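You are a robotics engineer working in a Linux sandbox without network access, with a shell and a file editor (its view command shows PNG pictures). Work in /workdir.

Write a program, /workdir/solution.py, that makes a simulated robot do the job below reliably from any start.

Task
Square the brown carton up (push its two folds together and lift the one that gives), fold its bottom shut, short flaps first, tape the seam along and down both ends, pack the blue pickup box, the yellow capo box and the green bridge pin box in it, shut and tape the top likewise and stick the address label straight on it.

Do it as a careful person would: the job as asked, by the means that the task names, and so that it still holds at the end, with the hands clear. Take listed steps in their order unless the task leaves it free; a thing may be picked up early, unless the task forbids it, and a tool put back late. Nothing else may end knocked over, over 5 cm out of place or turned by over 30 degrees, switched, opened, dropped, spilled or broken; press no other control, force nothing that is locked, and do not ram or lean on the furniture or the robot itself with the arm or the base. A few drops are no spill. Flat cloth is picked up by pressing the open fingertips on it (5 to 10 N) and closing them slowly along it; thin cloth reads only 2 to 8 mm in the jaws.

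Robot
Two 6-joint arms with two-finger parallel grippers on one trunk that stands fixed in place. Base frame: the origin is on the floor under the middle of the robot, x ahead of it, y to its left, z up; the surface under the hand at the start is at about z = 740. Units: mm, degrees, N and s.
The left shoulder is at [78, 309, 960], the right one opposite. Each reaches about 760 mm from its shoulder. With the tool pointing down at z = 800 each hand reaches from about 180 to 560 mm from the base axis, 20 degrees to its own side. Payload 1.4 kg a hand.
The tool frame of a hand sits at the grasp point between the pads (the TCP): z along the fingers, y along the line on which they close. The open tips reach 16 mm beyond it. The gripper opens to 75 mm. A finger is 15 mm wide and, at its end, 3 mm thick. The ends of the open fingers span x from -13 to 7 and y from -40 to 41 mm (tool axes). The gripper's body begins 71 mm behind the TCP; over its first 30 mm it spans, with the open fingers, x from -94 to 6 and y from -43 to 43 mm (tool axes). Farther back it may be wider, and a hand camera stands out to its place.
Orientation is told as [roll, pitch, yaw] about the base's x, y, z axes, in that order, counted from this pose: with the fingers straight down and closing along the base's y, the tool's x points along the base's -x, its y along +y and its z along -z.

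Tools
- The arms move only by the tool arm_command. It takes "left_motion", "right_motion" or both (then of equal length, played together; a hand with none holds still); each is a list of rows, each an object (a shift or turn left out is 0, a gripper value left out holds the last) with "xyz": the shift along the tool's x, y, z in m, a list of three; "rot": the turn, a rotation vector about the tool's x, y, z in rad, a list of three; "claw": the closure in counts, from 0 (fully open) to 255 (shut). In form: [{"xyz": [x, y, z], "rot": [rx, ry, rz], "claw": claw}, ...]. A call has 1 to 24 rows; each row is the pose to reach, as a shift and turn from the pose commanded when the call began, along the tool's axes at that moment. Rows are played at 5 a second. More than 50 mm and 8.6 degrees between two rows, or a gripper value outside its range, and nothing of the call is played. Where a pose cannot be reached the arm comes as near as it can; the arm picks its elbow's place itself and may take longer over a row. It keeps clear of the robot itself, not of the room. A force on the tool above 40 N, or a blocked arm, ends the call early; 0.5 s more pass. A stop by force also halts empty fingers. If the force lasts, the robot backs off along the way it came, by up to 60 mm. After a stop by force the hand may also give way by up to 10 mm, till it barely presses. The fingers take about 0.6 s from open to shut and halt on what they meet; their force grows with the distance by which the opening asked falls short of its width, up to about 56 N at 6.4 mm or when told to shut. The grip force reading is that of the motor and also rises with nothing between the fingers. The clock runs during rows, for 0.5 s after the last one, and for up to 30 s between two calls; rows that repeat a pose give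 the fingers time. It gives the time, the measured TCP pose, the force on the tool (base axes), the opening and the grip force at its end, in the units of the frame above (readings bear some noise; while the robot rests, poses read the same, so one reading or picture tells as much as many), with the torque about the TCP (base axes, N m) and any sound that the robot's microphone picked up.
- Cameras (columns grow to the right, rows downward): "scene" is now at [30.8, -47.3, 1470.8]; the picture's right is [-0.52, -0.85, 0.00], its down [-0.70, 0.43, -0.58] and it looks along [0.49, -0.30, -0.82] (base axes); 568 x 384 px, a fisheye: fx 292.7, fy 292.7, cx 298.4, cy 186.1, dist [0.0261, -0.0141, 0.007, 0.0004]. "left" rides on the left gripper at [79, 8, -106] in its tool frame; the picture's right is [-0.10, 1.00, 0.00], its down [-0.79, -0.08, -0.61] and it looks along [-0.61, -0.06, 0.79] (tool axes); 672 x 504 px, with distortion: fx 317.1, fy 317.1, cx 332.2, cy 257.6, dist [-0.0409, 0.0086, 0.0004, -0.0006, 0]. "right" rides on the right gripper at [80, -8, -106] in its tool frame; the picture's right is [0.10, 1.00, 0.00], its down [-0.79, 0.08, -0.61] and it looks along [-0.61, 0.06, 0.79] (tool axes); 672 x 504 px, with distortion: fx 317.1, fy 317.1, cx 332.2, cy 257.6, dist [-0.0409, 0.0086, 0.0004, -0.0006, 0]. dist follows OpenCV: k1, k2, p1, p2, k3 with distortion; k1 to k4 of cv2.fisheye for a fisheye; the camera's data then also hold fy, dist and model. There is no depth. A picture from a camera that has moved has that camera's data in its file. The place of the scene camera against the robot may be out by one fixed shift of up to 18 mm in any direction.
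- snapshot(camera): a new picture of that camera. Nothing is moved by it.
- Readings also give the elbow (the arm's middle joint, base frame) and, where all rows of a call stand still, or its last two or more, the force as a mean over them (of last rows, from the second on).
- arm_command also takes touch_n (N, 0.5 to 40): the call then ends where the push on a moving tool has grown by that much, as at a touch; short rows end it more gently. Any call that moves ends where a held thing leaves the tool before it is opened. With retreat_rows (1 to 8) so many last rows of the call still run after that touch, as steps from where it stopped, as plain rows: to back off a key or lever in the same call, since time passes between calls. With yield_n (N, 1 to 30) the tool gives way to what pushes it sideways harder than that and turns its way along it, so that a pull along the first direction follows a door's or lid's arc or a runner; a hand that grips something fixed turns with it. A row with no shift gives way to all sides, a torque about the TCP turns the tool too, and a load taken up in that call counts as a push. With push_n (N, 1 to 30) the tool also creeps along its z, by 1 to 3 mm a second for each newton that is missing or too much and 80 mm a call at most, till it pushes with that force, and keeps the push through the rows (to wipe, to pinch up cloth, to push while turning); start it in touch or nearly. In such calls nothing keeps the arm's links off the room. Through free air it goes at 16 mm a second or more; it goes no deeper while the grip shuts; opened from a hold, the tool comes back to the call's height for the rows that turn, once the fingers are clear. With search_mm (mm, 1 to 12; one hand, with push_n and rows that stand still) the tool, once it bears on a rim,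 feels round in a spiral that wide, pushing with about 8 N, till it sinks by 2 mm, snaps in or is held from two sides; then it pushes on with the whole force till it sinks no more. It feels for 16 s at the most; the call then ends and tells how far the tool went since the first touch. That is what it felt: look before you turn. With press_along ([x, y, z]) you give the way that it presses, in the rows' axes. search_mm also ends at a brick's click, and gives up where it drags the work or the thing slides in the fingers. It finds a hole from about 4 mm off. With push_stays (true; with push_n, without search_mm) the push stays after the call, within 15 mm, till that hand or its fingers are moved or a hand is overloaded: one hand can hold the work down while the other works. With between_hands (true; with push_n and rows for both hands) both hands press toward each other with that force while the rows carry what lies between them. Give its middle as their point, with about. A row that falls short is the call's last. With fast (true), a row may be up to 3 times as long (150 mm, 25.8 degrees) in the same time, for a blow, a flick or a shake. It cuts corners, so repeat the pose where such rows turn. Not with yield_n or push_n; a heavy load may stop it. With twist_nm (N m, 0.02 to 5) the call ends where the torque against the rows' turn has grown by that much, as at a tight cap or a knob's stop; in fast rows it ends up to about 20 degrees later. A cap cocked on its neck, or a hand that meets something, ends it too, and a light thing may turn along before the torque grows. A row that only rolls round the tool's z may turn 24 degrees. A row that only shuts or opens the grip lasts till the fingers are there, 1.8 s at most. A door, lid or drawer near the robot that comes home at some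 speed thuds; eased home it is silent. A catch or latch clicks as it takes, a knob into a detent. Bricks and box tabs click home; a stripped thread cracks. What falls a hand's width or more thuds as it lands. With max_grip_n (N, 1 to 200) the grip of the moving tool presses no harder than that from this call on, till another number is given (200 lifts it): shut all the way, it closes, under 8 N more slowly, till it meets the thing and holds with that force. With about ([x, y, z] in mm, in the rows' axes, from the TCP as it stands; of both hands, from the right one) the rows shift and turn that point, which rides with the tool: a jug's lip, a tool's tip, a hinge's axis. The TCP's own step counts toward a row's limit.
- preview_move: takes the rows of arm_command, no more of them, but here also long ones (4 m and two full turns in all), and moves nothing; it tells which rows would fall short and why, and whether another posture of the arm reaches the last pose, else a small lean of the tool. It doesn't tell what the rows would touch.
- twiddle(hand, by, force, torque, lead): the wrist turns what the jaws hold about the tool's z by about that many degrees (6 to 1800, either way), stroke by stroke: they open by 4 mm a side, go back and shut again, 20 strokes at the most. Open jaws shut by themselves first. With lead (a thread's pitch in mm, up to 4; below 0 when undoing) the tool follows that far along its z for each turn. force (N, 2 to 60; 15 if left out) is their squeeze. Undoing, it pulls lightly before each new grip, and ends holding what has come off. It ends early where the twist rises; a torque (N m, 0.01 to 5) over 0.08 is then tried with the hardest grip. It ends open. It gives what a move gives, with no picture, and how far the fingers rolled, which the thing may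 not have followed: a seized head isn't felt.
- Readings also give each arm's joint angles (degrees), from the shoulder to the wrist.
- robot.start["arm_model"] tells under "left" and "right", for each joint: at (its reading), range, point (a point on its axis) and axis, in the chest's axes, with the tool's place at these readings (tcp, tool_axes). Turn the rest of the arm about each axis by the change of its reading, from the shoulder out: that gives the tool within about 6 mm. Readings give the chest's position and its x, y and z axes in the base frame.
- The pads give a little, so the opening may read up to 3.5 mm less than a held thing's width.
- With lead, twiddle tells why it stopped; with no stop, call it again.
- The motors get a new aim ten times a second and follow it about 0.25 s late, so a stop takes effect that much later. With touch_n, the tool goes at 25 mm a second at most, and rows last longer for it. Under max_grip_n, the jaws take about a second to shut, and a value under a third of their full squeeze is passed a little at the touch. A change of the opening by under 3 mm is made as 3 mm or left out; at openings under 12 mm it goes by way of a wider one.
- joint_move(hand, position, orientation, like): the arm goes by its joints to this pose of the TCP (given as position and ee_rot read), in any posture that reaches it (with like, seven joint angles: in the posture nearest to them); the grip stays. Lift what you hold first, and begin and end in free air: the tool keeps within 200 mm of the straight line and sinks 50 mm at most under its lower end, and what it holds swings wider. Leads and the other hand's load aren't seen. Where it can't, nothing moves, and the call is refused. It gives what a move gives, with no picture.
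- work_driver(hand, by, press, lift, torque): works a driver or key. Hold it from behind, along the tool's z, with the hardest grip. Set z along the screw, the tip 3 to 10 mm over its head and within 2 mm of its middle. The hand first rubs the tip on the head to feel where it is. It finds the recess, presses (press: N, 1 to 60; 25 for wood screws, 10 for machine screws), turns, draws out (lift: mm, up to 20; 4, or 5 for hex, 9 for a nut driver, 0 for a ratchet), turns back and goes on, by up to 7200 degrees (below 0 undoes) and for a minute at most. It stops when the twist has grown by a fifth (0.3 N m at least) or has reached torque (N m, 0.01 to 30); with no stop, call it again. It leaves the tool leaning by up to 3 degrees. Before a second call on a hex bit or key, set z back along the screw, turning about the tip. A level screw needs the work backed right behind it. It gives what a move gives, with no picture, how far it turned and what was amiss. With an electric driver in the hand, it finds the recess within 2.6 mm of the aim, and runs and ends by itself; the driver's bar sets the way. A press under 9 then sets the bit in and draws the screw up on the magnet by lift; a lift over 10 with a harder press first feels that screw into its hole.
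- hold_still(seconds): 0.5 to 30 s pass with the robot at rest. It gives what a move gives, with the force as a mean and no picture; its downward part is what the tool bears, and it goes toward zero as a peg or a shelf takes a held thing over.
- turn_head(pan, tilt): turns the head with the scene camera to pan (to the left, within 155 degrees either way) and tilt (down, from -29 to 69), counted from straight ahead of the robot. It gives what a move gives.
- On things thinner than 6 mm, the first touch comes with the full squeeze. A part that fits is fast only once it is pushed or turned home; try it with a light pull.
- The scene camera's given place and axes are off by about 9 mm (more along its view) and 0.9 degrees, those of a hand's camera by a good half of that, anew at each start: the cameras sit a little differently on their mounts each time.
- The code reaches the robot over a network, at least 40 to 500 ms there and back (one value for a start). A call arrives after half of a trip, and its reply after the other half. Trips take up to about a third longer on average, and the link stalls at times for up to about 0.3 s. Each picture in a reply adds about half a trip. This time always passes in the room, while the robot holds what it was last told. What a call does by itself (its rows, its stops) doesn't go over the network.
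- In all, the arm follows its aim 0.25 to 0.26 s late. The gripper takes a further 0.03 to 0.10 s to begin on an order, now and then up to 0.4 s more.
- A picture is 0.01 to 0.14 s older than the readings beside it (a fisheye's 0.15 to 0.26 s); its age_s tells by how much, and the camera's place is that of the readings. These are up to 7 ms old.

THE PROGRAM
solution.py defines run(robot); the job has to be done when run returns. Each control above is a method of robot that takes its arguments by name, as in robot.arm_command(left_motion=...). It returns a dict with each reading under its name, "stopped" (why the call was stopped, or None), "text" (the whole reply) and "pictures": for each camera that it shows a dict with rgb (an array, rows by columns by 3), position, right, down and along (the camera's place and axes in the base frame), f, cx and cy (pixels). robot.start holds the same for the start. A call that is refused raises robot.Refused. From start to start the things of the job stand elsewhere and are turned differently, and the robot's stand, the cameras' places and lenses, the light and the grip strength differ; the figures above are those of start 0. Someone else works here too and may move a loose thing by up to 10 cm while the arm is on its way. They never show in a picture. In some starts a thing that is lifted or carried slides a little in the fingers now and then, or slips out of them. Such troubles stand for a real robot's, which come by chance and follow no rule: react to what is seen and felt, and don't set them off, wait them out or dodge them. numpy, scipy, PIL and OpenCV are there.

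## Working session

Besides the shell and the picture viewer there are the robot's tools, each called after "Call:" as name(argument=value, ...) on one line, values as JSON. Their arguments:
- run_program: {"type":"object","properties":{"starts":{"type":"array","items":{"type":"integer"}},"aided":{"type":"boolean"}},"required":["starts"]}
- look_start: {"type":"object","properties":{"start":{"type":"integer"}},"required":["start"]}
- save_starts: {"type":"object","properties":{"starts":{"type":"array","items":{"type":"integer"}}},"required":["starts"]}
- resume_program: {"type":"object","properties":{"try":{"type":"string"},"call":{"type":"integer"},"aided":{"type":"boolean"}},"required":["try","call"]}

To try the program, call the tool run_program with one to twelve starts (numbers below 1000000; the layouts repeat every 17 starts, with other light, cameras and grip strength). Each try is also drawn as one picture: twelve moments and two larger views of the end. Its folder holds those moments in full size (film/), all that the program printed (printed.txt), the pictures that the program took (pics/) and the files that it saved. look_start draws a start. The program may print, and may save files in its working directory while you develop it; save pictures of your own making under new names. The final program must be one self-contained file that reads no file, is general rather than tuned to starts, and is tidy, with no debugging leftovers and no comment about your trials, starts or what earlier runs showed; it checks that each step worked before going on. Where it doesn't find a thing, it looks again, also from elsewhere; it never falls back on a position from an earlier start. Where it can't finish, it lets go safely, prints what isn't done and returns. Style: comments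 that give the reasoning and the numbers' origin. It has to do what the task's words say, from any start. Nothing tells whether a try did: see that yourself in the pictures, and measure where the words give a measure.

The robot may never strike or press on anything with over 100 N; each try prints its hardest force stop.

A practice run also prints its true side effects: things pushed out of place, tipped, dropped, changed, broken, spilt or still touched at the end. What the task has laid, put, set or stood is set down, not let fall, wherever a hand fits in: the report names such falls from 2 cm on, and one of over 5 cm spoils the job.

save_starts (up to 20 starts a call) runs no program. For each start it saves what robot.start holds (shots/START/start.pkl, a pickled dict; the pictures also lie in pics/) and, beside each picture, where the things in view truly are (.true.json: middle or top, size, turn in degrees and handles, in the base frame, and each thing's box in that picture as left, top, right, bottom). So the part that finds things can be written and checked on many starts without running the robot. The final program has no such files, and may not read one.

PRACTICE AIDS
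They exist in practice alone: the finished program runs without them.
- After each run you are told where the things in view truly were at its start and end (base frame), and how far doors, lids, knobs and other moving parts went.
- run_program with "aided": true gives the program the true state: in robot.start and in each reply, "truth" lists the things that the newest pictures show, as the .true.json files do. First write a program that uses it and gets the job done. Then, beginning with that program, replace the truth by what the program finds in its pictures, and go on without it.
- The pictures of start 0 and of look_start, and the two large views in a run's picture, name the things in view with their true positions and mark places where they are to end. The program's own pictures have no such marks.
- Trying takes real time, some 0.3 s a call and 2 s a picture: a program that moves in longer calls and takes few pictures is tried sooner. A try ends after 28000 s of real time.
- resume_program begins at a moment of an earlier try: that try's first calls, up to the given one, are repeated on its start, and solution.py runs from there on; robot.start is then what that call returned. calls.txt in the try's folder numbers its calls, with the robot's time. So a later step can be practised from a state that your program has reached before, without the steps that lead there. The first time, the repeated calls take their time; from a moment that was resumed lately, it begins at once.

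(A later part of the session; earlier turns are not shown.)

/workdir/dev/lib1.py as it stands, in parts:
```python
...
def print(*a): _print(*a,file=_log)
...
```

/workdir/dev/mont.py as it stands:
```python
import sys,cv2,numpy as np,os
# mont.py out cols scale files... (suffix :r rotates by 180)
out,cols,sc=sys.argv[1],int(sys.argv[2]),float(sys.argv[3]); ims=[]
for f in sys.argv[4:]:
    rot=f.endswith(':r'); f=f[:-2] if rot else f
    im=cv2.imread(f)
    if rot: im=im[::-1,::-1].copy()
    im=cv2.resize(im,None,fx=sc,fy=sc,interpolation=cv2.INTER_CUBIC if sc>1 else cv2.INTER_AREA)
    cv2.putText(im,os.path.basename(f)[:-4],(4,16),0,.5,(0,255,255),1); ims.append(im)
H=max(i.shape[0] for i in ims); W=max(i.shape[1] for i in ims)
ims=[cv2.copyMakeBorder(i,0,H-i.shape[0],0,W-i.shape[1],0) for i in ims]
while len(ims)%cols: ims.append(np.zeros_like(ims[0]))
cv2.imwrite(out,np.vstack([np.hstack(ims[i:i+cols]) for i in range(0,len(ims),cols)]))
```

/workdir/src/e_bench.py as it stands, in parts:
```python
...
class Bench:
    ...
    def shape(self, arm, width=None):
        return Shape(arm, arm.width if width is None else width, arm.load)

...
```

```bash
cd /workdir && cat src/f_carton.py
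```

```text
# ------------------------------------------------------ work on the carton

# Where the carton stands for each kind of work: the ys and yaws for Bench.spot. Elsewhere a wrist comes
# to its limit, or an arm too near the other one.
FOR_SHORT_FLAPS = (-180, -165, -130), (-88, -88, -86)
FOR_LONG_FLAPS = (-260, -240, -210), (-90, -88, -84)
FOR_PACKING = (-225, -225, -215), (-82, -82, -82)
FOR_TAPE = (-320, -230, -180), (-77, -60, -55)
SLANTS = (22, 15, 8, 0, -8)


def pinching(arm, flap, end, slant, along, depth, back=0):
    """The pose at which a hand holds a long flap: coming from its own side, slanted to the flap's edge."""
    inward, u = -end * flap.R[:, 1], flap.R[:, 0] * arm.side * np.sign(flap.R[1, 0])
    return Pose(flap.p - (along + 10 * back) * u + (depth - FLAP / 2 - back * (depth + 22)) * inward,
                axes(cosd(slant) * u + sind(slant) * inward, cosd(slant) * inward - sind(slant) * u))


def by_corner(arm, carton, side, angle, force, back, slant):
    """The pose at which a hand holds an upper long flap by its corner, and presses down 64 mm inside the wall."""
    end, wall = carton.upper_end, carton.wall(side)
    pose = pinching(arm, carton.flap(side, end, angle), end, slant, LONG / 2 - 14 + 42 * back, 12)
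    return pose.pushing(-force * Z, pose.p + (64 - (pose.p - wall.p) @ wall.R[:, 2]) * wall.R[:, 2])


class Folder(Bench):
    """The steps that square, turn and fold the carton."""

    @property
    def weight(self):
        """Of the carton with what is in it (N)."""
        return 1.0 + 1.3 * len(self.packed)

    def square_up(self, higher):
        """Pushes the folds together, lifts the right one, and bends it far over: a crease gives back 50 degrees.

        The flat carton lies 2 degrees off dead centre, which leaves the push a lever of 3 mm. Half a millimetre
        of that is lost for each one by which a finger misses the hinge in the middle of a fold's thickness.
        So both hands lean, and poke the hinges with one corner of a fingertip, while the fingers' heel on the
        table sets its height. As the right fold opens, its layers make a notch in which that corner stays.
        """
        body, left, right = self.body, self.left, self.right
        level = rot_z(yaw_of(self.carton.R))
        u, flat = level[:, 0], self.carton.square < 4.5
        start, deeper = (2, 0) if flat else (min(self.carton.square, 80), 7)    # once open, it yields to any push

        def at(angle):
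            """The carton on its way up; it is pushed to the right to make room for the left hand."""
            return Carton(np.r_[self.carton.p[:2], TABLE + CARD] + np.interp(angle, (88, 92), (0, 85)) * u, level, angle)

        def jaws(roll, R):
            """The opening of the right jaws that brings the upper fingertip to the height of the hinge."""
            return flat * ((CARD + WIDE * sind(2) + higher) / (sind(roll) * R[2, 2]) - 6)

        def hold(angle, force, y, roll, R):
            out, up = (np.interp(angle, (70, 88), span) for span in ((0, 4), (0, 25)))
            spot = at(angle).at(-LONG / 2 - out, y, up)
            down = np.interp(angle, (55, 70), (7, 0)) * (force > 0)     # planted on the table, it stands firm
            return poking(spot, u, R @ rpy(-np.interp(angle, (88, 92), (roll, 57)), 0, 0)).pushing(force * u - down * Z, spot)

        def lead(angle, force, y, roll, R):
            spot = at(angle).at(LONG / 2 + WIDE * cosd(angle) + deeper, y, WIDE * sind(angle) - deeper)
            along = unit(at(angle).at(-LONG / 2, y) - spot) - np.interp(angle, (100, 150), (0, 1)) * Z
            down = np.interp(angle, (2, 4, 20, 50), (2.5, 0, 0, 2)) * (force > 0)
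            tilt = rpy(np.interp(angle, (20, 60), (roll if flat else 18, 3)), 0, 0)
            spot = spot - force * u     # between them, the links give a millimetre for each newton
            return poking(spot, -u, R @ tilt, jaws(roll, R)).pushing(force * unit(along) - down * Z, spot)

        def ways(y):
            """The ease of the worse hand, and each hand's way to push, so far from the middle of the folds."""
            found = {}
            for arm, pose, stages in ((left, hold, ((46, 20, 88), (92, 6, 92))), (right, lead, ((46, 8, 46), (88, 5, 88), (92, 5, 92), (135, 8, 135)))):
                shape, options = self.shape(arm, 9 * (arm is right)), []
                # Yawed outward and pitched forward, a fingertip leads with its near corner, which is the lower one.
                for roll, pitch, yaw in itertools.product((28, 33, 38, 43), (0, 8, 16, 24), (8, 18, 28, 38)):
                    way = (y, roll, level @ rot_z(90 - arm.side * yaw) @ rot_y(-pitch))
                    stations = [(pose(start, 0, *way).shifted(8 * arm.side * u + 25 * Z), near[2]), (pose(start, 20, *way), near[2])]
                    stations += [(pose(angle, force, *way), near[state]) for angle, force, state in stages]
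                    options.append((pitch / 100 + yaw / 150 + abs(roll - 40) / 50, shape, stations, way))
                found[arm] = easiest(options)
                DEV.chose(f'push the {arm.name} fold', found[arm][0], 0)  #dev
            return min(found[left][0], found[right][0]), {arm: way for arm, (_, way) in found.items()}

        near, room, best = {a: self.around(at(a)) for a in (2, 46, 88, 92, 135)}, -np.inf, None
        for y in (0, -25, 25, -42, 42):
            if room < 0.4:
                room, best = max((room, best), ways(y), key=lambda found: found[0])
        if room < -0.5:
            raise Unreachable("no way to push the folds")

        def both(angle, force):
            return {left: hold(angle, force, *best[left]), right: lead(angle, force, *best[right])}

        def beside(up):
            return {arm: pose.shifted((5 + deeper) * arm.side * u + up * Z) for arm, pose in both(start, 0).items()}

        def push(*steps):
            """Goes through (angle, force) steps, each but the first with the number of rows that it takes.

            Tells by how much the hands have come nearer to each other than they were meant to.
            """
            rows = [both(*row) for a, b in zip(steps, steps[1:]) for row in np.linspace(a[:2], b[:2], b[2] + 1)[1:]]
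            body.play({arm: [row[arm] for row in rows] for arm in body.arms})
            ahead = sum((arm.goal.p - arm.pose.p) @ u * arm.side for arm in body.arms)
            DEV.note('   ', steps[-1], 'ahead', round(ahead, 1), *[I(arm.pose.p - arm.goal.p) for arm in body.arms], right.width)  #dev
            if ahead > 35:
                raise Trouble("a finger has slipped off its fold")
            return ahead

        self.approach(lambda: beside(25), {left: 0, right: jaws(*best[right][1:])})
        self.expected = at(92).folded(85)
        body.move(beside(4), speed=30)
        body.settle(left, right, within=2)
        body.move({left: beside(-2)[left].pushing(-5 * Z), right: beside(-2)[right].pushing(-2 * Z * flat)}, speed=15)
        DEV.note('    landed', *[(arm.pose.p - arm.goal.p - 2 * Z).round(1) for arm in body.arms], right.width)  #dev
        if flat:
            most = min(22, *(10 * MOST_LEAD / arm.lead(pose) for arm, pose in both(2, 10).items()))     # what the softer arm can give
            # Pressed on the table, the right fingers would stick and then leap; so they skim up to their fold.
            skimming = both(2, 0)[right].shifted((right.pose.p[2] + 0.5 - both(2, 0)[right].p[2]) * Z)
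            body.move({right: [skimming.shifted(out * u) for out in (5, -5)]}, speed=10)
            push((2, 3), (2, 9, 5), (2, 9, 2))
            shut = push((2, 9), (4, 10, 3), (11, 11, 5), (11, 11, 1))
            DEV.opening(self, push, most)  #dev
            push((11, 11), (13, most, 6), (14, most, 4), (22, 14, 4))
            if push((22, 14), (36, 10, 5), (36, 10, 2)) < shut - 8:     # open so far, it is 16 mm shorter
                push((36, 10), (4, 8, 10), (2, 0, 4))
                raise Trouble("the carton does not open")
            push((36, 10), (54, 6, 6), (88, 3, 12), (88, 3, 2))
        else:
            push((start, 1), (start, np.interp(start, (10, 50), (11, 5)), 5), (max(start, 54), 5, 14), (88, 3, 12), (88, 3, 2))
        body.settle(left, within=6)     # on the table, the fingertip would jam as it pushes on
        DEV.peek(self, 88)  #dev
        push((88, 3), (92, 3, 9), (120, 4, 10), (133, 4, 7), (133, 5, 3))
        DEV.peek(self, 137)  #dev
        push((133, 5), (129, 3, 4), (92, 0, 10))
        body.move({left: left.goal.shifted(-25 * u + 15 * Z), right: right.goal.shifted(40 * u + 10 * Z)}, speed=60)

    # ---------------------------------------------------------------- turning

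    def slide(self, goal):
        """Moves the carton over the table between the fingertips, low down, where they don't skew it."""
        body, sense = self.body, np.sign(turn_of(goal.R @ self.carton.R.T)[2])
        way = self.carton.way_to(goal, 12)
        near = [(carton, self.around(carton)) for carton in way[::2]]

        def press(arm, carton, gap, lean, aside, follow, spin):
            wall = carton.wall(arm.name)
            spot = wall.at(z=-CARD / 2) + wall.R[:, :2] @ (-np.round(wall.R[2, :2]) * (wall.half[:2] - 32))
            spot = spot + 32 * sense * arm.side * np.cross(Z, carton.R[:, 0])       # off the middle, to turn it
            u = rot_z(aside) @ (follow * carton.R[:, 0] + (1 - follow) * way[6].R[:, 0])
            return touching(spot, wall.R[:, 2], leaning(-arm.side * u, lean, np.cross(u, Z)) @ rot_z(spin)).shifted(-gap * wall.R[:, 2])

        hows = {}
        for arm in body.arms:
            shape = self.shape(arm, 0)
            hows[arm] = best_of([(abs(how[0] - 32) / 60 + abs(how[1]) / 100 + (1 - how[2]) / 10 + abs(how[3]) / 200, shape,
                                  [(press(arm, carton, 0, *how), around) for carton, around in near] +
                                  [(press(arm, carton, 15, *how), around) for carton, around in (near[0], near[-1])], how)
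                                 for how in itertools.product((26, 32, 40, 50, 62), (0, 15, -15, 30, -30, -45), (1, 0.5, 0), (0, 45, -45))],
                                "slide the carton")
        self.approach(lambda: {arm: press(arm, self.carton, 15, *how) for arm, how in hows.items()}, dict.fromkeys(hows, 0))
        self.expected = goal = self.carton.set_down(goal.middle, goal.R)
        way = self.carton.way_to(goal, 8 + int(off_place(self.carton, goal) / 12))
        body.move({arm: press(arm, way[0], -5, *how) for arm, how in hows.items()}, speed=30)
        body.play({arm: [press(arm, carton, -5, *how).pushing(1.5 * self.weight * carton.wall(arm.name).R[:, 2])
                         for carton in way[:1] * 2 + way + way[-1:]] for arm, how in hows.items()})
        body.move({arm: press(arm, goal, 15, *how) for arm, how in hows.items()}, speed=40)

    def nudge(self, goal):
        """Pushes the carton toward the goal with one fingertip. Its weight rests about 85 mm from its middle, so a push beside that turns it."""
        def spot_on(carton, side, along, up):
            wall = carton.wall(side)
            level = unit(np.cross(Z, wall.R[:, 2]))
            return wall.at(z=-CARD / 2) + sum(t * (abs(u @ wall.R) @ wall.half - 18) * u for t, u in ((along, level), (up, Z))), wall.R[:, 2]

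        def pushed(by, *where):
            """The carton at five stages of a push that is so long."""
            way = [self.carton]
            for _ in range(4):
                spot, inward = spot_on(way[-1], *where)
                lever = np.cross(spot - way[-1].middle, inward)[2] / 85
                step = by / 4 / (1 + lever ** 2)
                way.append(way[-1].set_down(way[-1].middle + step * inward, rot_z(np.degrees(step * lever / 85)) @ way[-1].R))
            return way

        def press(carton, gap, where, heading, lean, spin):
            spot, inward = spot_on(carton, *where)
            toward = rot_z(heading) @ spot_on(self.carton, *where)[1]
            return touching(spot, inward, leaning(toward, lean, toward) @ rot_z(spin)).shifted(-gap * inward)

        options, things = [], self.things()
        shapes = {arm: self.shape(arm, 0) for arm in self.body.arms}
        for by, *where in itertools.product((15, 35, 70), Carton.SIDES, (-1, -0.5, 0, 0.5, 1), (-1, 0)):
            way = pushed(by, *where) if abs(self.carton.wall(where[0]).R[2, 2]) < 0.5 else [self.carton]
            gain = sum(sign * (np.linalg.norm(carton.middle - goal.middle) + 2 * abs(yaw_of(carton.R) - yaw_of(goal.R)))
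                       for sign, carton in ((1, way[0]), (-1, way[-1])))
            if gain > 5 + by / 12 and room_between(way[-1].blocks(), things) > min(5, room_between(way[0].blocks(), things)):
                near = [(carton, gap, self.around(carton)) for carton, gap in ((way[0], 15), (way[-1], 0))]
                for how in itertools.product(range(-100, 101, 20), (25, 40, 55, 70), (0, 90, -90, 180)):
                    stations = [(press(carton, gap, where, *how), around) for carton, gap, around in near]
                    options += [(2 - gain / 50 + abs(how[0]) / 200 + abs(how[2]) / 600, shape, stations, (arm, by, where, how))
                                for arm, shape in shapes.items()]
        arm, by, where, how = best_of(options, "move the carton")
        self.approach(lambda: {arm: press(self.carton, 15, where, *how)}, {arm: 0})
        way = pushed(by, *where)
        self.expected = way[-1]
        self.body.move({arm: [press(carton, 0, where, *how) for carton in way] + [press(way[-1], 15, where, *how)]}, speed=30)

    def mid_table(self, carton):
        return self.spot(carton, *(FOR_PACKING if self.taped else FOR_SHORT_FLAPS))

    def place(self, goal):
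        try:
            self.slide(goal)
        except Unreachable:
            self.nudge(goal)

    def stand_up(self, roll, reluctance):
        """Takes the lying carton by its upper flap on the robot's side, and rolls it over until that end is up.

        The hand starts 25 degrees ahead, which the flap's crease gives, so the wrist has that much less to turn.
        Where another place is better for that by more than the reluctance, the carton is only slid there.
        As a slide ends up to 12 mm short, the hand is to have that much more room behind it.
        """
        body, arm = self.body, self.left
        key = ("front", 1) if roll == UPRIGHT else ("back", -1)
        goal = self.mid_table(self.carton.placed(0, 0, 0, roll))
        bends = np.interp(range(25), (0, 16, 24), (25, 25, 0))

        def grasp(carton, bend, back, slant, along):
            flap, u = carton.flap(*key, -bend), carton.R[:, 0]
            inward = -key[1] * flap.R[:, 1]
            return Pose(flap.p + along * u + (18 - FLAP / 2 - 40 * back) * inward - back * 10 * u,
                        axes(cosd(slant) * u + sind(slant) * inward, inward))

        def entry(carton, back, *how):
            return Pose(grasp(carton, -carton.flaps[key], back, *how).p, grasp(carton, bends[0], back, *how).R)
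< truncated lines 240-249 >
...(carton.blocks(), things) for carton in way)) / 8
            for how in itertools.product((22, 30, 40, 50), (0, -20, -40)):
                stations = [(entry(first, back, *how), near[0]) for back in (1 + 0.3 * slid, 0)] + [(grasp(goal, 0, 1, *how), near[-1])]
                stations += [(grasp(carton, bend, 0, *how), around) for carton, bend, around in zip(way, bends[::4], near)]
                options.append((cost + abs(how[1] + 20) / 150 + abs(how[0] - 30) / 60, shape, stations, (first, *how)))
        while True:
            first, *how = best_of(options, "stand the carton up")
            if first is self.carton:
                break
            try:
                return self.slide(first)
            except Unreachable:
                options = [option for option in options if option[-1][0] is not first]
        self.approach(lambda: {arm: entry(self.carton, 1, *how)}, {arm: 40})
        body.move({arm: entry(self.carton, 0, *how)}, speed=50)
        body.move({arm: grasp(self.carton, bends[0], 0, *how)}, speed=30, widths={arm: 0})
        self.seize(arm, "flap", 1.2, 6)
        self.expected = goal = self.carton.set_down(goal.middle, goal.R)
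        body.play({arm: [grasp(carton, bend, 0, *how).pushing(0.6 * Z) for carton, bend in zip(self.carton.way_to(goal, 24), bends)]})
        body.move({arm: [grasp(goal, 0, 0, *how)] * 3})
        body.grip({arm: 24})
        body.move({arm: grasp(goal, 0, 1, *how)}, speed=60)

    def tip_over(self, toward, least):
        """Turns the carton a quarter about its length, on the shortest way toward the given roll.

        The fingertips squeeze its ends off its middle of mass, on the side that is to come up, so it swings
        round by its own weight as they lift it. Meanwhile they creep up the walls by some 15 mm; they start
        twice as far from the corner. A harder squeeze would make the soft arms dodge sideways.
        """
        body, force = self.body, 5.0
        roll = self.carton.roll + (90 if (toward - self.carton.roll) % 360 == 90 else -90)
        # Lying, it is wanted 45 cm off: then the left hand gets at its near flap without touching the trunk.
        goal = self.spot(self.carton.placed(0, 0, 0, toward), *FOR_PACKING, lambda there: (roll != toward) * max(0, 450 - there.middle[0]) / 60)
        yaw = yaw_of(goal.R) if roll % 180 else (yaw_of(goal.R) + yaw_of(self.carton.R)) / 2
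        goal = self.carton.placed(*goal.middle[:2], yaw, roll)
        pivot = 46 * goal.R[2, 1:] - self.carton.R[2, 1:] * [3, 8]
        near = [(carton, self.around(carton)) for carton in self.carton.way_to(goal, 3)]

        def press(arm, carton, gap, lean, aside, spin):
            inward = -arm.side * carton.R[:, 0]
            spot = carton.middle + carton.R @ [arm.side * (LONG / 2 + CARD), *pivot]
            R = leaning(rot_z(aside) @ inward, lean, np.cross(carton.R[:, 0], Z)) @ rot_z(spin)
            return touching(spot, inward, R).shifted(-gap * inward)

        hows = {}
        for arm in body.arms:
            shape = self.shape(arm, 0)
            hows[arm] = best_of([(abs(how[0] - 45) / 60 + abs(abs(how[1]) - 15) / 100 + abs(how[2]) / 300, shape,
                                  [(press(arm, carton, 0, *how), around) for carton, around in near] +
                                  [(press(arm, carton, 15, *how), around) for carton, around in (near[0], near[-1])], how)
                                 for how in itertools.product((32, 40, 50, 60), (0, 15, -15, 30, -30, -40, -50), (0, 30, -30))],
                                "turn the carton", least)
        self.approach(lambda: {arm: press(arm, self.carton, 15, *how) for arm, how in hows.items()}, dict.fromkeys(hows, 0))
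        self.expected, first = goal, self.carton
        steps = [(first, 0, newtons) for newtons in np.linspace(0, force, 5)]
        steps += [(carton, lift, force) for carton, lift in zip(first.way_to(goal, 24), np.interp(range(25), (0, 9, 16, 24), (0, 14, 14, 0)))]
        steps += [(goal, -3, newtons) for newtons in np.linspace(force, 0, 6)]
        body.move({arm: press(arm, first, -2, *how) for arm, how in hows.items()}, speed=30)
        body.play({arm: [press(arm, carton, -2, *how).shifted(lift * Z).pushing(-newtons * arm.side * carton.R[:, 0] + lift / 28 * Z)
                         for carton, lift, newtons in steps] for arm, how in hows.items()})
        body.move({arm: press(arm, goal, 15, *how) for arm, how in hows.items()}, speed=40)

    # ---------------------------------------------------------------- folding

    def drag(self, arm, grasp, goal):
        """Moves the carton to the goal by a flap. grasp gives the hand's pose for any place of the carton."""
        goal = self.carton.set_down(goal.middle, goal.R)
        if off_place(self.carton, goal) > 12:
            self.expected = goal
            lift = self.weight / 3 * Z      # lightened, it drags less on the soft arm
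            self.body.move({arm: [grasp(carton).pushing(lift) for carton in self.carton.way_to(goal, 4)] + [grasp(goal)]}, speed=40, spin=15)
            self.body.settle(arm, within=4)
            self.carton = goal

    def fold_short(self, arm):
        """Folds the short flap on this arm's side, while the other hand holds the near long flap.

        As long as the carton is a mere tube, a push anywhere but right beside the held wall would shear it.
        """
        body, other, end, held = self.body, self.other(arm), self.carton.upper_end, self.carton.near_side
        key, shape, holder = (held, end), self.shape(arm, 0), self.shape(other, 30)
        goal = self.spot(self.carton, *FOR_SHORT_FLAPS)
        later = self.spot_for_long_flaps(self.carton) if arm is self.left else goal

        def grasp(carton, hold, back=0):
            return pinching(other, carton.flap(*key), end, *hold, 18, back)

        def bent(carton, angle):
            return carton.folded(np.interp(angle, (0, 25), (carton.square, 89)), held).bent({(arm.name, end): angle})

        def on_flap(carton, angle, force, lean, pitch, spin):
            inward, near = -arm.side * carton.R[:, 0], -carton.wall(held).R[:, 2]
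            flap, late = bent(carton, angle).flap(arm.name, end), np.interp(angle, (55, 100), (0, 1))
            lean = np.interp(angle, (100, 135), (lean, min(0.7 * lean, 25)))
            R = axes(np.tan(np.radians([lean, pitch])) @ [inward, -near] - Z, near) @ rot_z(-late * spin * arm.side)
            beside = max((35 if self.taped else 11) + np.tan(np.radians(pitch)) * (FLAP + 4 - 62 * cosd(angle)),
                         np.interp(angle + 12 * arm.side, (45, 100, 120, 150), (0, 90, 90, 65)))
            spot = flap.at(x=np.sign(flap.R[:, 0] @ near) * (WIDE / 2 - beside), y=end * (62 - FLAP / 2), z=-CARD / 2)
            return touching(spot, flap.R[:, 2], R).pushing(force * flap.R[:, 2], spot)

        def pushes(carton, holds):
            """The options for the pushing hand, with each of these (cost, hold) of the other one."""
            angles = (-18, 15, 45, 70, 90, 115, 135, 147)
            ways = {how: [on_flap(carton, a, 5 * (a > 0), *how) for a in angles]
                    for how in itertools.product((5, 15, 25, 35, 44), (0, 4, 8, 12, 18, 24), (90, 70, 110))}
            for cost, hold in holds:
                near = [self.around(bent(carton, max(a, 0)), other=(self.shape(other, 3), grasp(carton, hold))) for a in angles]
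                for how, way in ways.items():
                    yield cost + abs(how[0] - 15) / 80 + how[1] / 30 + abs(how[2] - 90) / 200, shape, list(zip(way, near)), (hold, how)

        def push(poses):
            body.play({arm: poses, other: [holding.pushing(-pose.force * [1, 1, 0], pose.p) for pose in poses]})
            DEV.watched(self, 'push', arm)  #dev

        places, holds = [(carton, self.around(carton, [key])) for carton in (self.carton, goal, later)], []
        for hold in itertools.product((22, 30, 38, 45, 55, 65, 72, 80, 90), (50, 70, 88, 97)):
            found = ease(holder, [(grasp(carton, hold, back), around) for carton, around in places for back in (0, 1)], 0)
            if found > 0:
                holds.append((0.6 * (1 - found) + abs(hold[0] - 45) / 100 + abs((70 if arm is self.right else 88) - hold[1]) / 60, hold))
        hold, _ = best_of(pushes(goal, sorted(holds)[:5]), "fold a short flap")
        self.approach(lambda: {other: grasp(self.carton, hold, 1)}, {other: 34})
        body.move({other: grasp(self.carton, hold)}, speed=60)
        self.seize(other, "flap", 1.2, 6)
        self.drag(other, lambda carton: grasp(carton, hold), goal)
        holding, start = other.goal, self.carton.flaps[arm.name, end]
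        _, how = best_of(pushes(self.carton, [(0, hold)]), "fold a short flap", -1)
        self.approach(lambda: {arm: on_flap(self.carton, start - 18, 0, *how)}, {arm: 0}, lambda views: self.recheck_carton(views, False))
        carton, self.expected = self.carton, bent(self.carton, 85)
        push([on_flap(carton, a, np.interp(a - start, (0, 35), (1, 5.5)), *how) for a in np.arange(start - 14, 86, 4.5)])
        # The flap's corners catch on the rim unless the carton is square within 3 degrees. So the finger
        # lets up, which frees it of its friction, and rocks the carton through square as it comes down again.
        squaring = -unit(arm.side * carton.R[:, 2] + (1 if held == "front" else -1) * carton.R[:, 0])
        for bias in (0, 2, -2, 3):
            push([on_flap(carton, a, np.interp(a, (60, 85), (0.5, 4)), *how) for a in (80, 70, 62, 62, 70, 80, 88)])
            push([on_flap(carton, a, 4, *how).pushing((bias + n) * squaring)
                  for a, n in zip(range(91, 120, 3), (1, 2, 2, 0, -2, -2, 0, 2, 1, 0))])
            DEV.note('      depth', round(arm.pose.p[2] - on_flap(carton, 90, 0, *how).p[2]))  #dev
            if arm.pose.p[2] < on_flap(carton, 106, 0, *how).p[2]:
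                push([on_flap(carton, a, 5, *how) for a in (*range(120, 150, 5), 148, 148)])
                break
        push([on_flap(carton, a, np.interp(a, (80, 145), (0, 4)), *how) for a in (135, 120, 110, 100, 90, 80, 70)[bias != 0:]])
        body.move({arm: arm.goal.shifted(30 * Z)})
        self.carton = self.expected
        if arm is self.left:
            self.travel({arm: lookout(arm)}, exact=False)
            self.drag(other, lambda carton: grasp(carton, hold), later)
        body.grip({other: 30})
        body.move({other: grasp(self.carton, hold, 1)}, speed=60)

    def crease(self, side):
        """Squeezes a folded short flap against its wall, so that it stays down by itself.

        A crease keeps about half of its greatest bend. The jaws stand astride the wall, so the carton
        feels no push.
        """
        body, arm, end = self.body, self.right, self.carton.upper_end
        key = (side, end)

        def astride(depth, gap, width, lean, across):
            wall = self.carton.wall(side)
            far, hinge = wall.R[:, 0] * np.sign(wall.R[0, 0]), self.carton.flap(*key, 0).at(y=-end * FLAP / 2)
            return tip_at(hinge + across * far - depth * Z + (width / 2 - CARD / 2 - gap) * wall.R[:, 2], leaning(far, lean, -far))

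        shape, around = self.shape(arm, 52), self.around(without=[key])
        how = best_of([(how[0] / 100 + abs(how[1]) / 200, shape,
                        [(astride(depth, 5, 52, *how), around) for depth in (-50, 30)] + [(astride(30, 0, 10, *how), around)], how)
                       for how in itertools.product((0, 8, 16, 24), range(-30, 31, 10))], "crease a flap")
        self.approach(lambda: {arm: astride(-50, 6, 52, *how)}, {arm: 52})
        self.expected = self.carton.bent({key: 92})
        body.move({arm: [astride(depth, 6, 52, *how).pushing(-force * Z) for depth, force in ((-25, 0), (0, 7), (15, 7), (30, 6))]}, speed=35)
        DEV.watched(self, 'astride', arm)  #dev
        if arm.pose.p[2] > arm.goal.p[2] + 20:
            raise Trouble("the fingers don't get down astride the wall")
        for width, force in ((36, 4), (14, 3)):
            body.move({arm: astride(30, 0, width, *how).pushing(-force * Z)}, speed=20, widths={arm: width})
        body.move({arm: astride(30, 6, 52, *how).pushing(-2 * Z)}, speed=40, widths={arm: 52})
        body.move({arm: astride(-40, 6, 52, *how)}, speed=60)

    def spot_for_long_flaps(self, carton, without=()):
        shape, fixed = self.shape(self.left, 30), Obstacles(self.things(["gun", *BOXES]))

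        def hardship(carton):
            return 1 - min(max(ease(shape, [(by_corner(self.left, carton, side, *step, slant), fixed)
                                            for step in ((88, 8, 0), (52, 0, 1), (0, 0, 1))], -1) for slant in SLANTS)
                           for side in ("front", "back"))
        return self.spot(carton, *FOR_LONG_FLAPS, hardship, without)

    def fold_long(self, side):
        """Takes a long flap by its left corner and rolls it down. By the second one, it drags the carton to where it is taped.

        The crease yields at 0.5 N m, which would tip the carton over. Pressed down with 8 N, 6 cm
        inside the wall, the carton stands firm, and the table takes all of the load.
        """
        body, arm, end = self.body, self.left, self.carton.upper_end
        key, goal = (side, end), self.spot_for_tape(self.carton) if side == self.carton.near_side else self.carton

        def grasp(carton, *how):
            return by_corner(arm, carton, side, *how)

        shape, before, after = self.shape(arm, 30), self.around(without=[key]), self.around(goal, [key])
        slant = best_of([(abs(slant - 22) / 120, shape,
                          [(grasp(self.carton, *step, slant), before) for step in ((None, 0, 1), (None, 0, 0), (35, 8, 0), (55, 8, 0))] +
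                          [(grasp(self.carton, 88, 8, 0, slant), Obstacles([]))] + [(grasp(goal, 50, 0, back, slant), after) for back in (0, 1)],
                          slant) for slant in SLANTS], "hold a long flap")
        self.approach(lambda: {arm: grasp(self.carton, None, 0, 1, slant)}, {arm: 34})
        body.move({arm: grasp(self.carton, None, 0, 0, slant)}, speed=50)
        self.seize(arm, "flap", 1.2, 6)
        first = self.carton.flaps[key]
        self.carton = self.carton.bent({key: 48})
        most = min(8, 4 * (MOST_LEAD - 10) / arm.lead(grasp(self.carton, 88, 4, 0, slant)))     # the flap stays a little higher than told
        body.play({arm: [grasp(self.carton, a, min(most, 1 + (a - first) / 4), 0, slant) for a in (*np.arange(first + 5, 87, 5), 88, 88, 88)]})
        DEV.watched(self, 'rolled', arm)  #dev
        body.play({arm: [grasp(self.carton, a, np.clip((a - 54) / 4, 0, most), 0, slant) for a in (*range(80, 54, -5), 52, 52)]})
        if side == self.carton.near_side:
            self.drag(arm, lambda carton: grasp(carton, 52, 0, 0, slant), goal)
        body.grip({arm: 30})
        body.move({arm: grasp(self.carton, 50, 0, 1, slant)}, speed=60)
```

```bash
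cd /workdir && R=runs/118_start145; ls $R/film; python3 dev/mont.py tmp/m.jpg 3 0.8 $R/v0305s.jpg $R/v0306l.jpg $R/v0316r.jpg $R/v0320r.jpg $R/v0337s.jpg $R/v0352s.jpg 2>&1 | tail -1; ls $R | grep '^v03' | tr '\n' ' '; sed -n 314,322p $R/calls.txt
```

```text
00_0s.png
01_154s.png
02_409s.png
03_603s.png
04_784s.png
05_884s.png
06_1042s.png
07_1147s.png
08_1269s.png
09_1330s.png
10_1408s.png
11_1464s.png

v0301r.jpg v0302s.jpg v0303r.jpg v0305s.jpg v0306l.jpg v0316r.jpg v0320r.jpg v0332r.jpg v0335r.jpg v0337s.jpg v0338r.jpg v0346s.jpg v0347l.jpg v0348r.jpg v0350l.jpg v0353r.jpg v0357s.jpg v0358l.jpg v0359r.jpg v0371s.jpg v0372l.jpg v0373r.jpg v0376s.jpg v0377r.jpg v0389s.jpg v0390r.jpg v0394r.jpg v0395s.jpg v0396r.jpg v0398s.jpg v0399l.jpg 314 581.7 s arm_command
315 583.1 s arm_command
316 583.3 s snapshot
317 585.1 s arm_command
318 587.5 s arm_command
319 591.4 s arm_command
320 591.5 s snapshot
321 593.7 s arm_command
322 594.9 s arm_command
```

View /workdir/runs/118_start145/film.png

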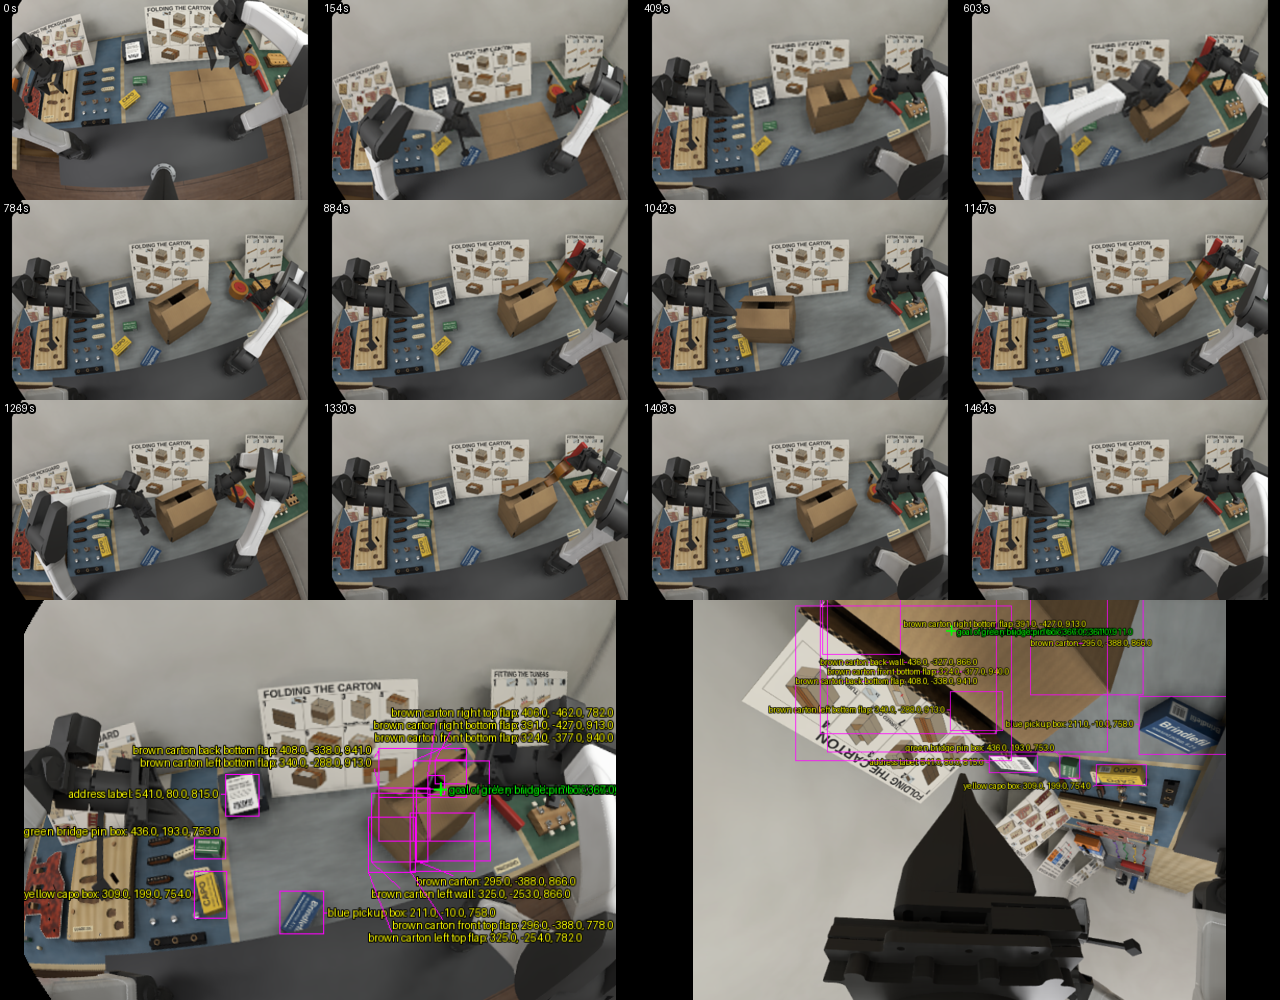

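```bash
cd /workdir && R=runs/118_start145; python3 -c "
import cv2,numpy as np
a=cv2.imread('$R/film/03_603s.png'); print(a.shape)
b=cv2.imread('$R/v0305s.jpg'); c=cv2.imread('$R/v0337s.jpg'); print(b.shape)
s=a.shape[1]/568
f=lambda im,s: cv2.resize(im[int(40*s):int(260*s),int(200*s):int(540*s)],(850,550),interpolation=cv2.INTER_CUBIC)
l=cv2.resize(cv2.imread('$R/v0306l.jpg'),(850,550))
cv2.imwrite('tmp/m.jpg',np.vstack([np.hstack([f(b,1),f(a,s)]),np.hstack([f(c,1),l])]))
"; awk '$1>=317 && $1<=336' $R/trace.txt | cut -c1-230; sed -n 323,337p $R/calls.txt | tr '\n' ';'
```

```text
(400, 640, 3)
(384, 568, 3)
317 r tip [425 -466 1048] err [0 0 1] 0d want [-1 2 0] F [-2 3 -2] read [1 -4 -3] w22 lag20 |
318 r tip [425 -467 1086] err [-7 19 -14] 9d want [-2 6 0] F [-5 4 1] read [1 -3 -4] w22 lag32 | l tip [343 -246 928] err [-2 -2 -4] 1d want [1 -4 -14] F [1 -1 -10] read [0 0 8] w18 lag92 |
319 r tip [415 -431 1126] err [-1 0 0] 0d want [0 0 0] F [0 0 0] read [0 0 -4] w22 lag24 | l tip [343 -246 928] err [-2 -1 -3] 1d want [1 -2 -14] F [0 0 -9] read [0 0 9] w18 lag92 |
321 r tip [415 -431 1114] err [-1 1 -5] 1d want [0 0 -2] F [0 0 -1] read [1 -1 -4] w22 lag21 |
322 r tip [415 -431 1110] err [-2 1 -6] 2d want [0 0 -2] F [1 0 -1] read [-1 1 -4] w22 lag22 |
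323 r tip [415 -431 1105] err [-3 2 -6] 2d want [0 0 -2] F [1 0 -1] read [0 -1 -4] w22 lag21 |
324 r tip [415 -431 1099] err [-3 1 -8] 2d want [0 0 -2] F [1 0 -1] read [0 0 -3] w22 lag21 |
325 r tip [415 -431 1093] err [-1 0 -11] 2d want [0 0 -2] F [1 0 -1] read [0 0 -4] w22 lag20 |
326 l tip [341 -247 924] err [5 -11 18] 4d want [0 0 0] F [0 1 -2] read [-1 0 3] w18 lag22 |
327 r tip [413 -430 1082] err [-1 -1 -2] 1d want [0 0 0] F [0 0 0] read [-1 1 -4] w22 lag19 |
328 r tip [413 -430 1082] err [-1 0 -2] 1d want [0 0 0] F [0 0 0] read [0 1 -4] w22 lag19 |
329 l tip [341 -247 924] err [6 -12 19] 4d want [0 0 0] F [0 1 -2] read [0 0 2] w30 lag24 |
330 r tip [413 -430 1132] err [0 0 -2] 1d want [0 0 0] F [0 0 0] read [-1 0 -6] w22 lag30 |
331 l tip [292 116 1073] err [-2 -1 1] 0d want [0 0 0] F [0 1 1] read [1 0 1] w30 lag2 |
333 r tip [361 -613 822] err [58 68 138] 69d want [0 0 0] F [-1 0 1] read [-1 2 -4] w22 lag19 |
334 r tip [361 -613 822] err [-1 0 0] 0d want [0 0 0] F [0 0 1] read [-1 2 -4] w22 lag20 |
336 r tip [361 -613 791] err [0 0 1] 0d want [0 0 0] F [0 0 1] read [0 0 -4] w22 lag15 |
323 596.1 s arm_command;324 597.4 s arm_command;325 598.8 s arm_command;326 600.7 s arm_command;327 601.5 s arm_command;328 603.0 s arm_command;329 604.4 s arm_command;330 606.0 s arm_command;331 609.7 s arm_command;332 610.0 s snapshot;333 615.7 s arm_command;334 619.7 s arm_command;335 619.8 s snapshot;336 621.2 s arm_command;337 621.4 s snapshot;
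```

View /workdir/tmp/m.jpg

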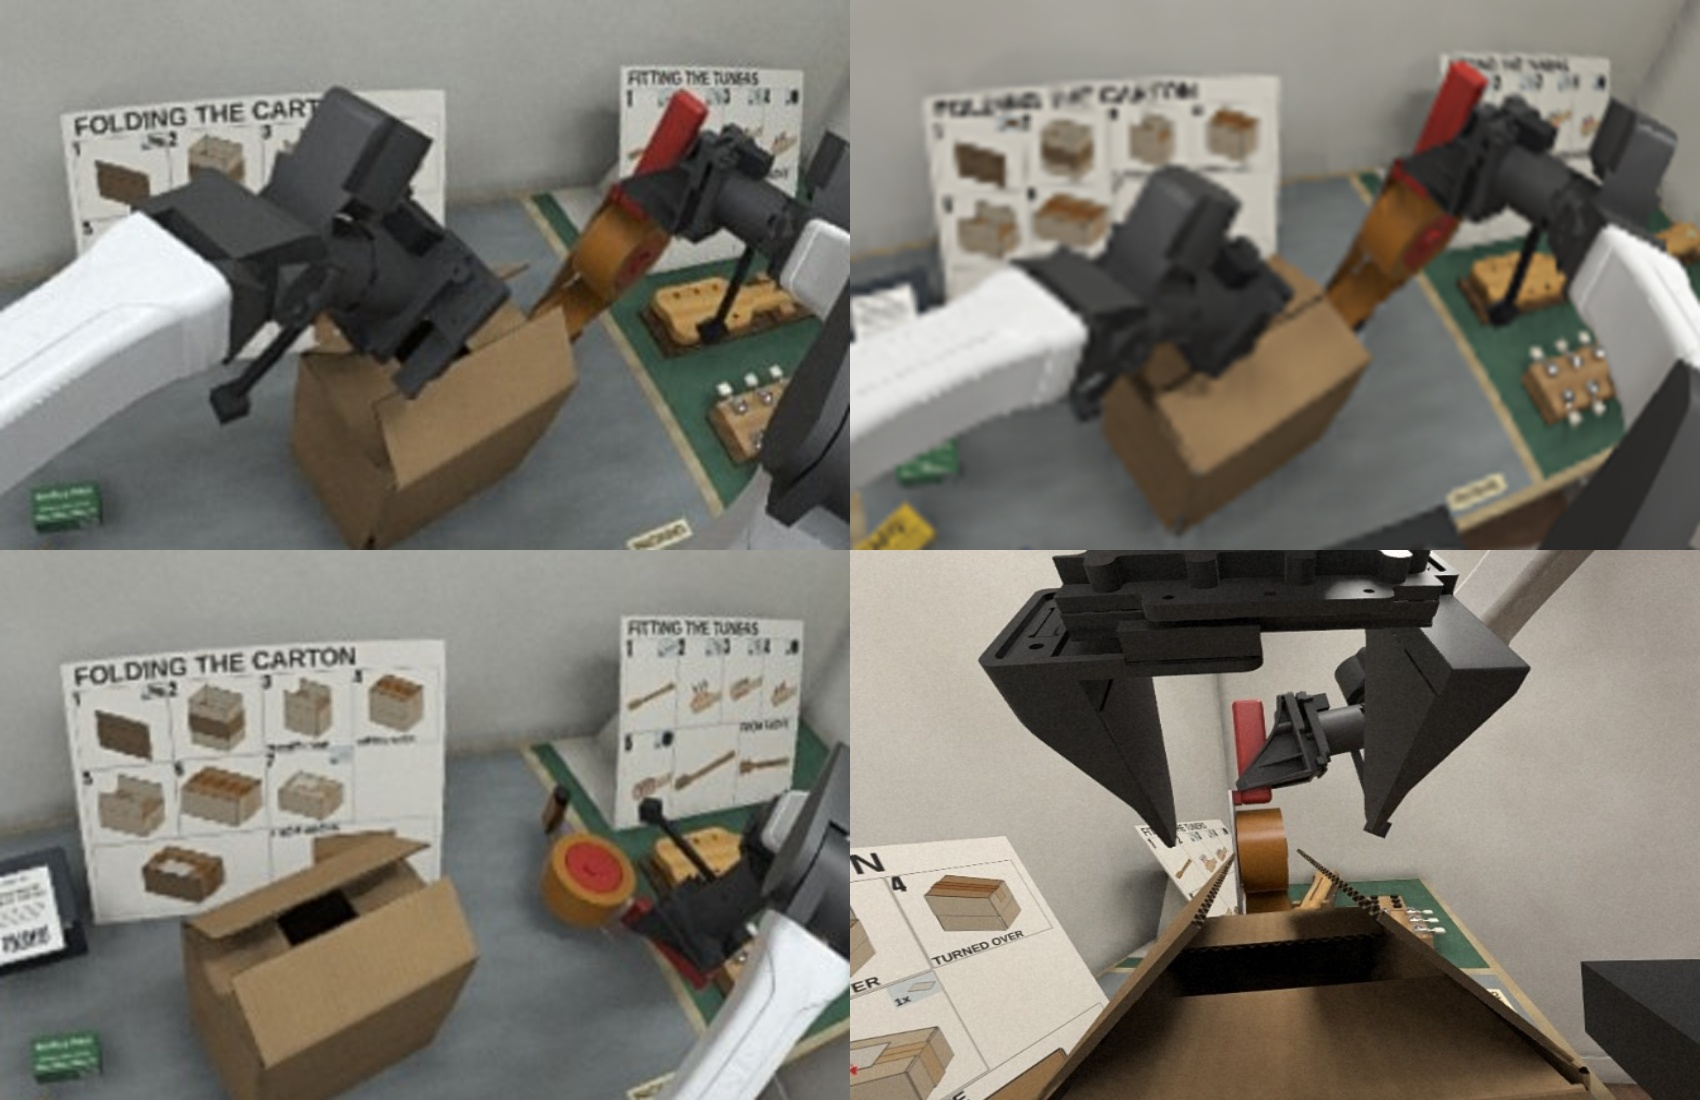

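```bash
cd /workdir && for r in 104_start43 106_start77 105_start60 118_start144 118_start140 118_start137 118_start145; do for n in $(grep 'roll \[-144 -5 6\]' runs/$r/log.txt | awk '{print $1}' | head -2); do echo "$r $(grep "^ *$n roll" runs/$r/log.txt | cut -c1-70)"; m=$(grep ' shut l' runs/$r/log.txt | awk -v n=$n '$1<n{k=$1}END{print k}'); awk -v n=$n -v m=$m '$1==m || $1==n' runs/$r/trace.txt | cut -c1-215; done; done; grep 'seize gun' runs/118*/log.txt | awk '{print $1,$4}' | sort -u | awk '!s[$1]++'
```

```text
104_start43       339 roll [-144 -5 6] err [4 -1 -3] w 21.8 L [-1 1 -4] 2
335 l tip [351 -227 926] err [0 2 -4] 1d want [1 -2 -14] F [0 -1 -10] read [-2 2 13] w18 lag95 |
339 r tip [440 -446 1085] err [0 0 -4] 1d want [-2 6 0] F [-8 8 -2] read [2 -6 -6] w22 lag44 | l tip [351 -227 926] err [-1 2 -4] 1d want [1 -4 -14] F [1 -3 -11] read [-1 2 14] w18 lag95 |
104_start43       826 roll [-144 -5 6] err [3 -1 -2] w 22.0 L [-6 1 -4] 16
817 l tip [356 -261 852] err [-5 1 -4] 1d want [1 -2 -14] F [1 -1 -9] read [-1 2 12] w18 lag97 |
826 r tip [439 -482 1012] err [0 1 -3] 1d want [-2 6 0] F [-9 8 -1] read [2 -6 -6] w22 lag42 | l tip [356 -261 852] err [-6 1 -4] 1d want [1 -4 -14] F [1 -2 -10] read [-2 4 12] w18 lag97 |
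106_start77       320 roll [-144 -5 6] err [4 -2 -3] w 22.0 L [-4 2 -4] 2
316 l tip [355 -233 926] err [-4 2 -4] 1d want [1 -2 -14] F [1 -2 -10] read [-1 2 13] w18 lag93 |
320 r tip [454 -448 1087] err [0 0 -5] 1d want [-2 6 0] F [-8 7 -2] read [1 -6 -6] w22 lag45 | l tip [355 -233 926] err [-4 2 -4] 1d want [1 -4 -14] F [1 -3 -11] read [-2 4 14] w18 lag93 |
106_start77       762 roll [-144 -5 6] err [3 1 -1] w 22.0 L [-4 -1 -4] 17
758 l tip [352 -204 851] err [-3 0 -4] 0d want [1 -2 -14] F [0 0 -12] read [0 0 15] w18 lag93 |
762 r tip [450 -418 1011] err [0 1 -2] 1d want [-2 6 0] F [-9 7 -2] read [2 -6 -6] w22 lag40 | l tip [352 -204 851] err [-4 -1 -4] 0d want [1 -4 -14] F [1 -2 -13] read [-2 3 15] w18 lag86 |
105_start60       341 roll [-144 -5 6] err [4 -1 -2] w 21.8 L [-3 3 -4] 2
332 l tip [355 -231 926] err [-2 3 -4] 1d want [1 -2 -14] F [1 -2 -11] read [1 0 13] w18 lag90 |
341 r tip [451 -448 1086] err [0 1 -3] 1d want [-2 6 0] F [-9 7 -2] read [2 -6 -5] w22 lag46 | l tip [355 -231 926] err [-3 3 -5] 1d want [1 -4 -14] F [1 -4 -12] read [-2 3 12] w18 lag89 |
118_start144       369 roll [-144 -5 6] err [3 -2 -2] w 21.8 L [0 -2 -5] 2
360 l tip [369 -199 926] err [1 -2 -5] 1d want [1 -2 -14] F [0 0 -10] read [0 -1 13] w19 lag85 |
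369 r tip [494 -403 1084] err [0 0 -3] 1d want [-3 5 0] F [-8 6 -2] read [3 -5 -5] w22 lag46 | l tip [369 -199 926] err [0 -2 -5] 1d want [2 -4 -14] F [1 -2 -12] read [-1 1 13] w18 lag85 |
118_start144       791 roll [-144 -5 6] err [3 -1 -1] w 21.8 L [-2 0 -6] 16
783 l tip [382 -180 851] err [-3 0 -6] 1d want [1 -2 -14] F [0 0 -12] read [-2 2 13] w18 lag95 |
791 r tip [507 -384 1011] err [0 1 -2] 1d want [-3 5 0] F [-8 6 -1] read [2 -4 -6] w22 lag41 | l tip [382 -180 851] err [-2 0 -6] 0d want [2 -4 -14] F [1 -2 -12] read [-2 2 14] w18 lag86 |
118_start140       401 roll [-144 -5 6] err [5 -2 -2] w 21.8 L [2 0 -4] 2
394 l tip [384 -141 923] err [2 1 -5] 0d want [1 -2 -14] F [0 -1 -12] read [1 0 14] w19 lag86 |
401 r tip [504 -341 1079] err [-2 1 -3] 1d want [-3 5 0] F [-10 6 2] read [3 -5 -5] w22 lag54 | l tip [384 -141 923] err [2 0 -4] 0d want [2 -4 -14] F [1 -3 -13] read [-1 2 14] w19 lag81 |
118_start140       499 roll [-144 -5 6] err [4 -2 -2] w 21.8 L [-9 14 -6] 14
493 l tip [375 -138 924] err [-10 15 -6] 4d want [1 -2 -14] F [3 -4 -15] read [-2 3 16] w19 lag81 |
499 r tip [513 -334 1082] err [-2 1 -3] 1d want [-3 5 0] F [-9 5 -1] read [1 -5 -6] w22 lag46 | l tip [375 -138 924] err [-10 15 -6] 4d want [2 -3 -14] F [3 -6 -16] read [-3 5 14] w19 lag75 |
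118_start137       324 roll [-144 -5 6] err [3 -1 -1] w 21.8 L [-2 2 -4] 2
317 l tip [379 -184 925] err [-2 2 -3] 1d want [1 -2 -14] F [1 -1 -12] read [0 1 13] w19 lag91 |
324 r tip [511 -380 1083] err [0 0 -2] 1d want [-3 5 0] F [-9 6 -1] read [3 -5 -6] w22 lag48 | l tip [379 -184 925] err [-2 2 -4] 1d want [2 -4 -14] F [2 -3 -13] read [-3 4 14] w19 lag91 |
118_start137       803 roll [-144 -5 6] err [3 -1 -1] w 21.8 L [-3 -1 -4] 17
796 l tip [380 -181 850] err [-2 0 -4] 1d want [1 -2 -14] F [1 -2 -14] read [-2 2 17] w18 lag99 |
803 r tip [520 -374 1010] err [-1 1 -2] 1d want [-3 5 0] F [-9 5 -1] read [3 -4 -6] w22 lag43 | l tip [380 -181 850] err [-3 -1 -4] 1d want [2 -3 -14] F [2 -3 -14] read [-2 2 17] w18 lag88 |
118_start145       318 roll [-144 -5 6] err [44 -9 -4] w 22.0 L [-2 -2 -4] 0
314 l tip [343 -246 928] err [-4 2 -3] 1d want [1 -2 -14] F [1 -2 -10] read [0 0 9] w18 lag91 |
318 r tip [425 -467 1086] err [-7 19 -14] 9d want [-2 6 0] F [-5 4 1] read [1 -3 -4] w22 lag32 | l tip [343 -246 928] err [-2 -2 -4] 1d want [1 -4 -14] F [1 -1 -10] read [0 0 8] w18 lag92 |
118_start145       414 roll [-144 -5 6] err [41 -8 -3] w 22.0 L [-1 -4 -4] 1
410 l tip [341 -249 928] err [-2 -2 -4] 1d want [1 -2 -14] F [0 0 -8] read [0 0 9] w18 lag97 |
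414 r tip [432 -467 1087] err [-7 16 -12] 8d want [-2 6 0] F [-4 5 0] read [1 -3 -5] w22 lag34 | l tip [341 -249 928] err [-1 -4 -4] 1d want [1 -4 -14] F [0 0 -9] read [0 0 10] w18 lag98 |
runs/118_start136/log.txt:seize 55.8
runs/118_start137/log.txt:seize 60.0
runs/118_start140/log.txt:seize 53.4
runs/118_start142/log.txt:seize 59.5
runs/118_start143/log.txt:seize 51.6
runs/118_start144/log.txt:seize 49.8
runs/118_start145/log.txt:seize 54.0
runs/118_start146/log.txt:seize 52.9
```

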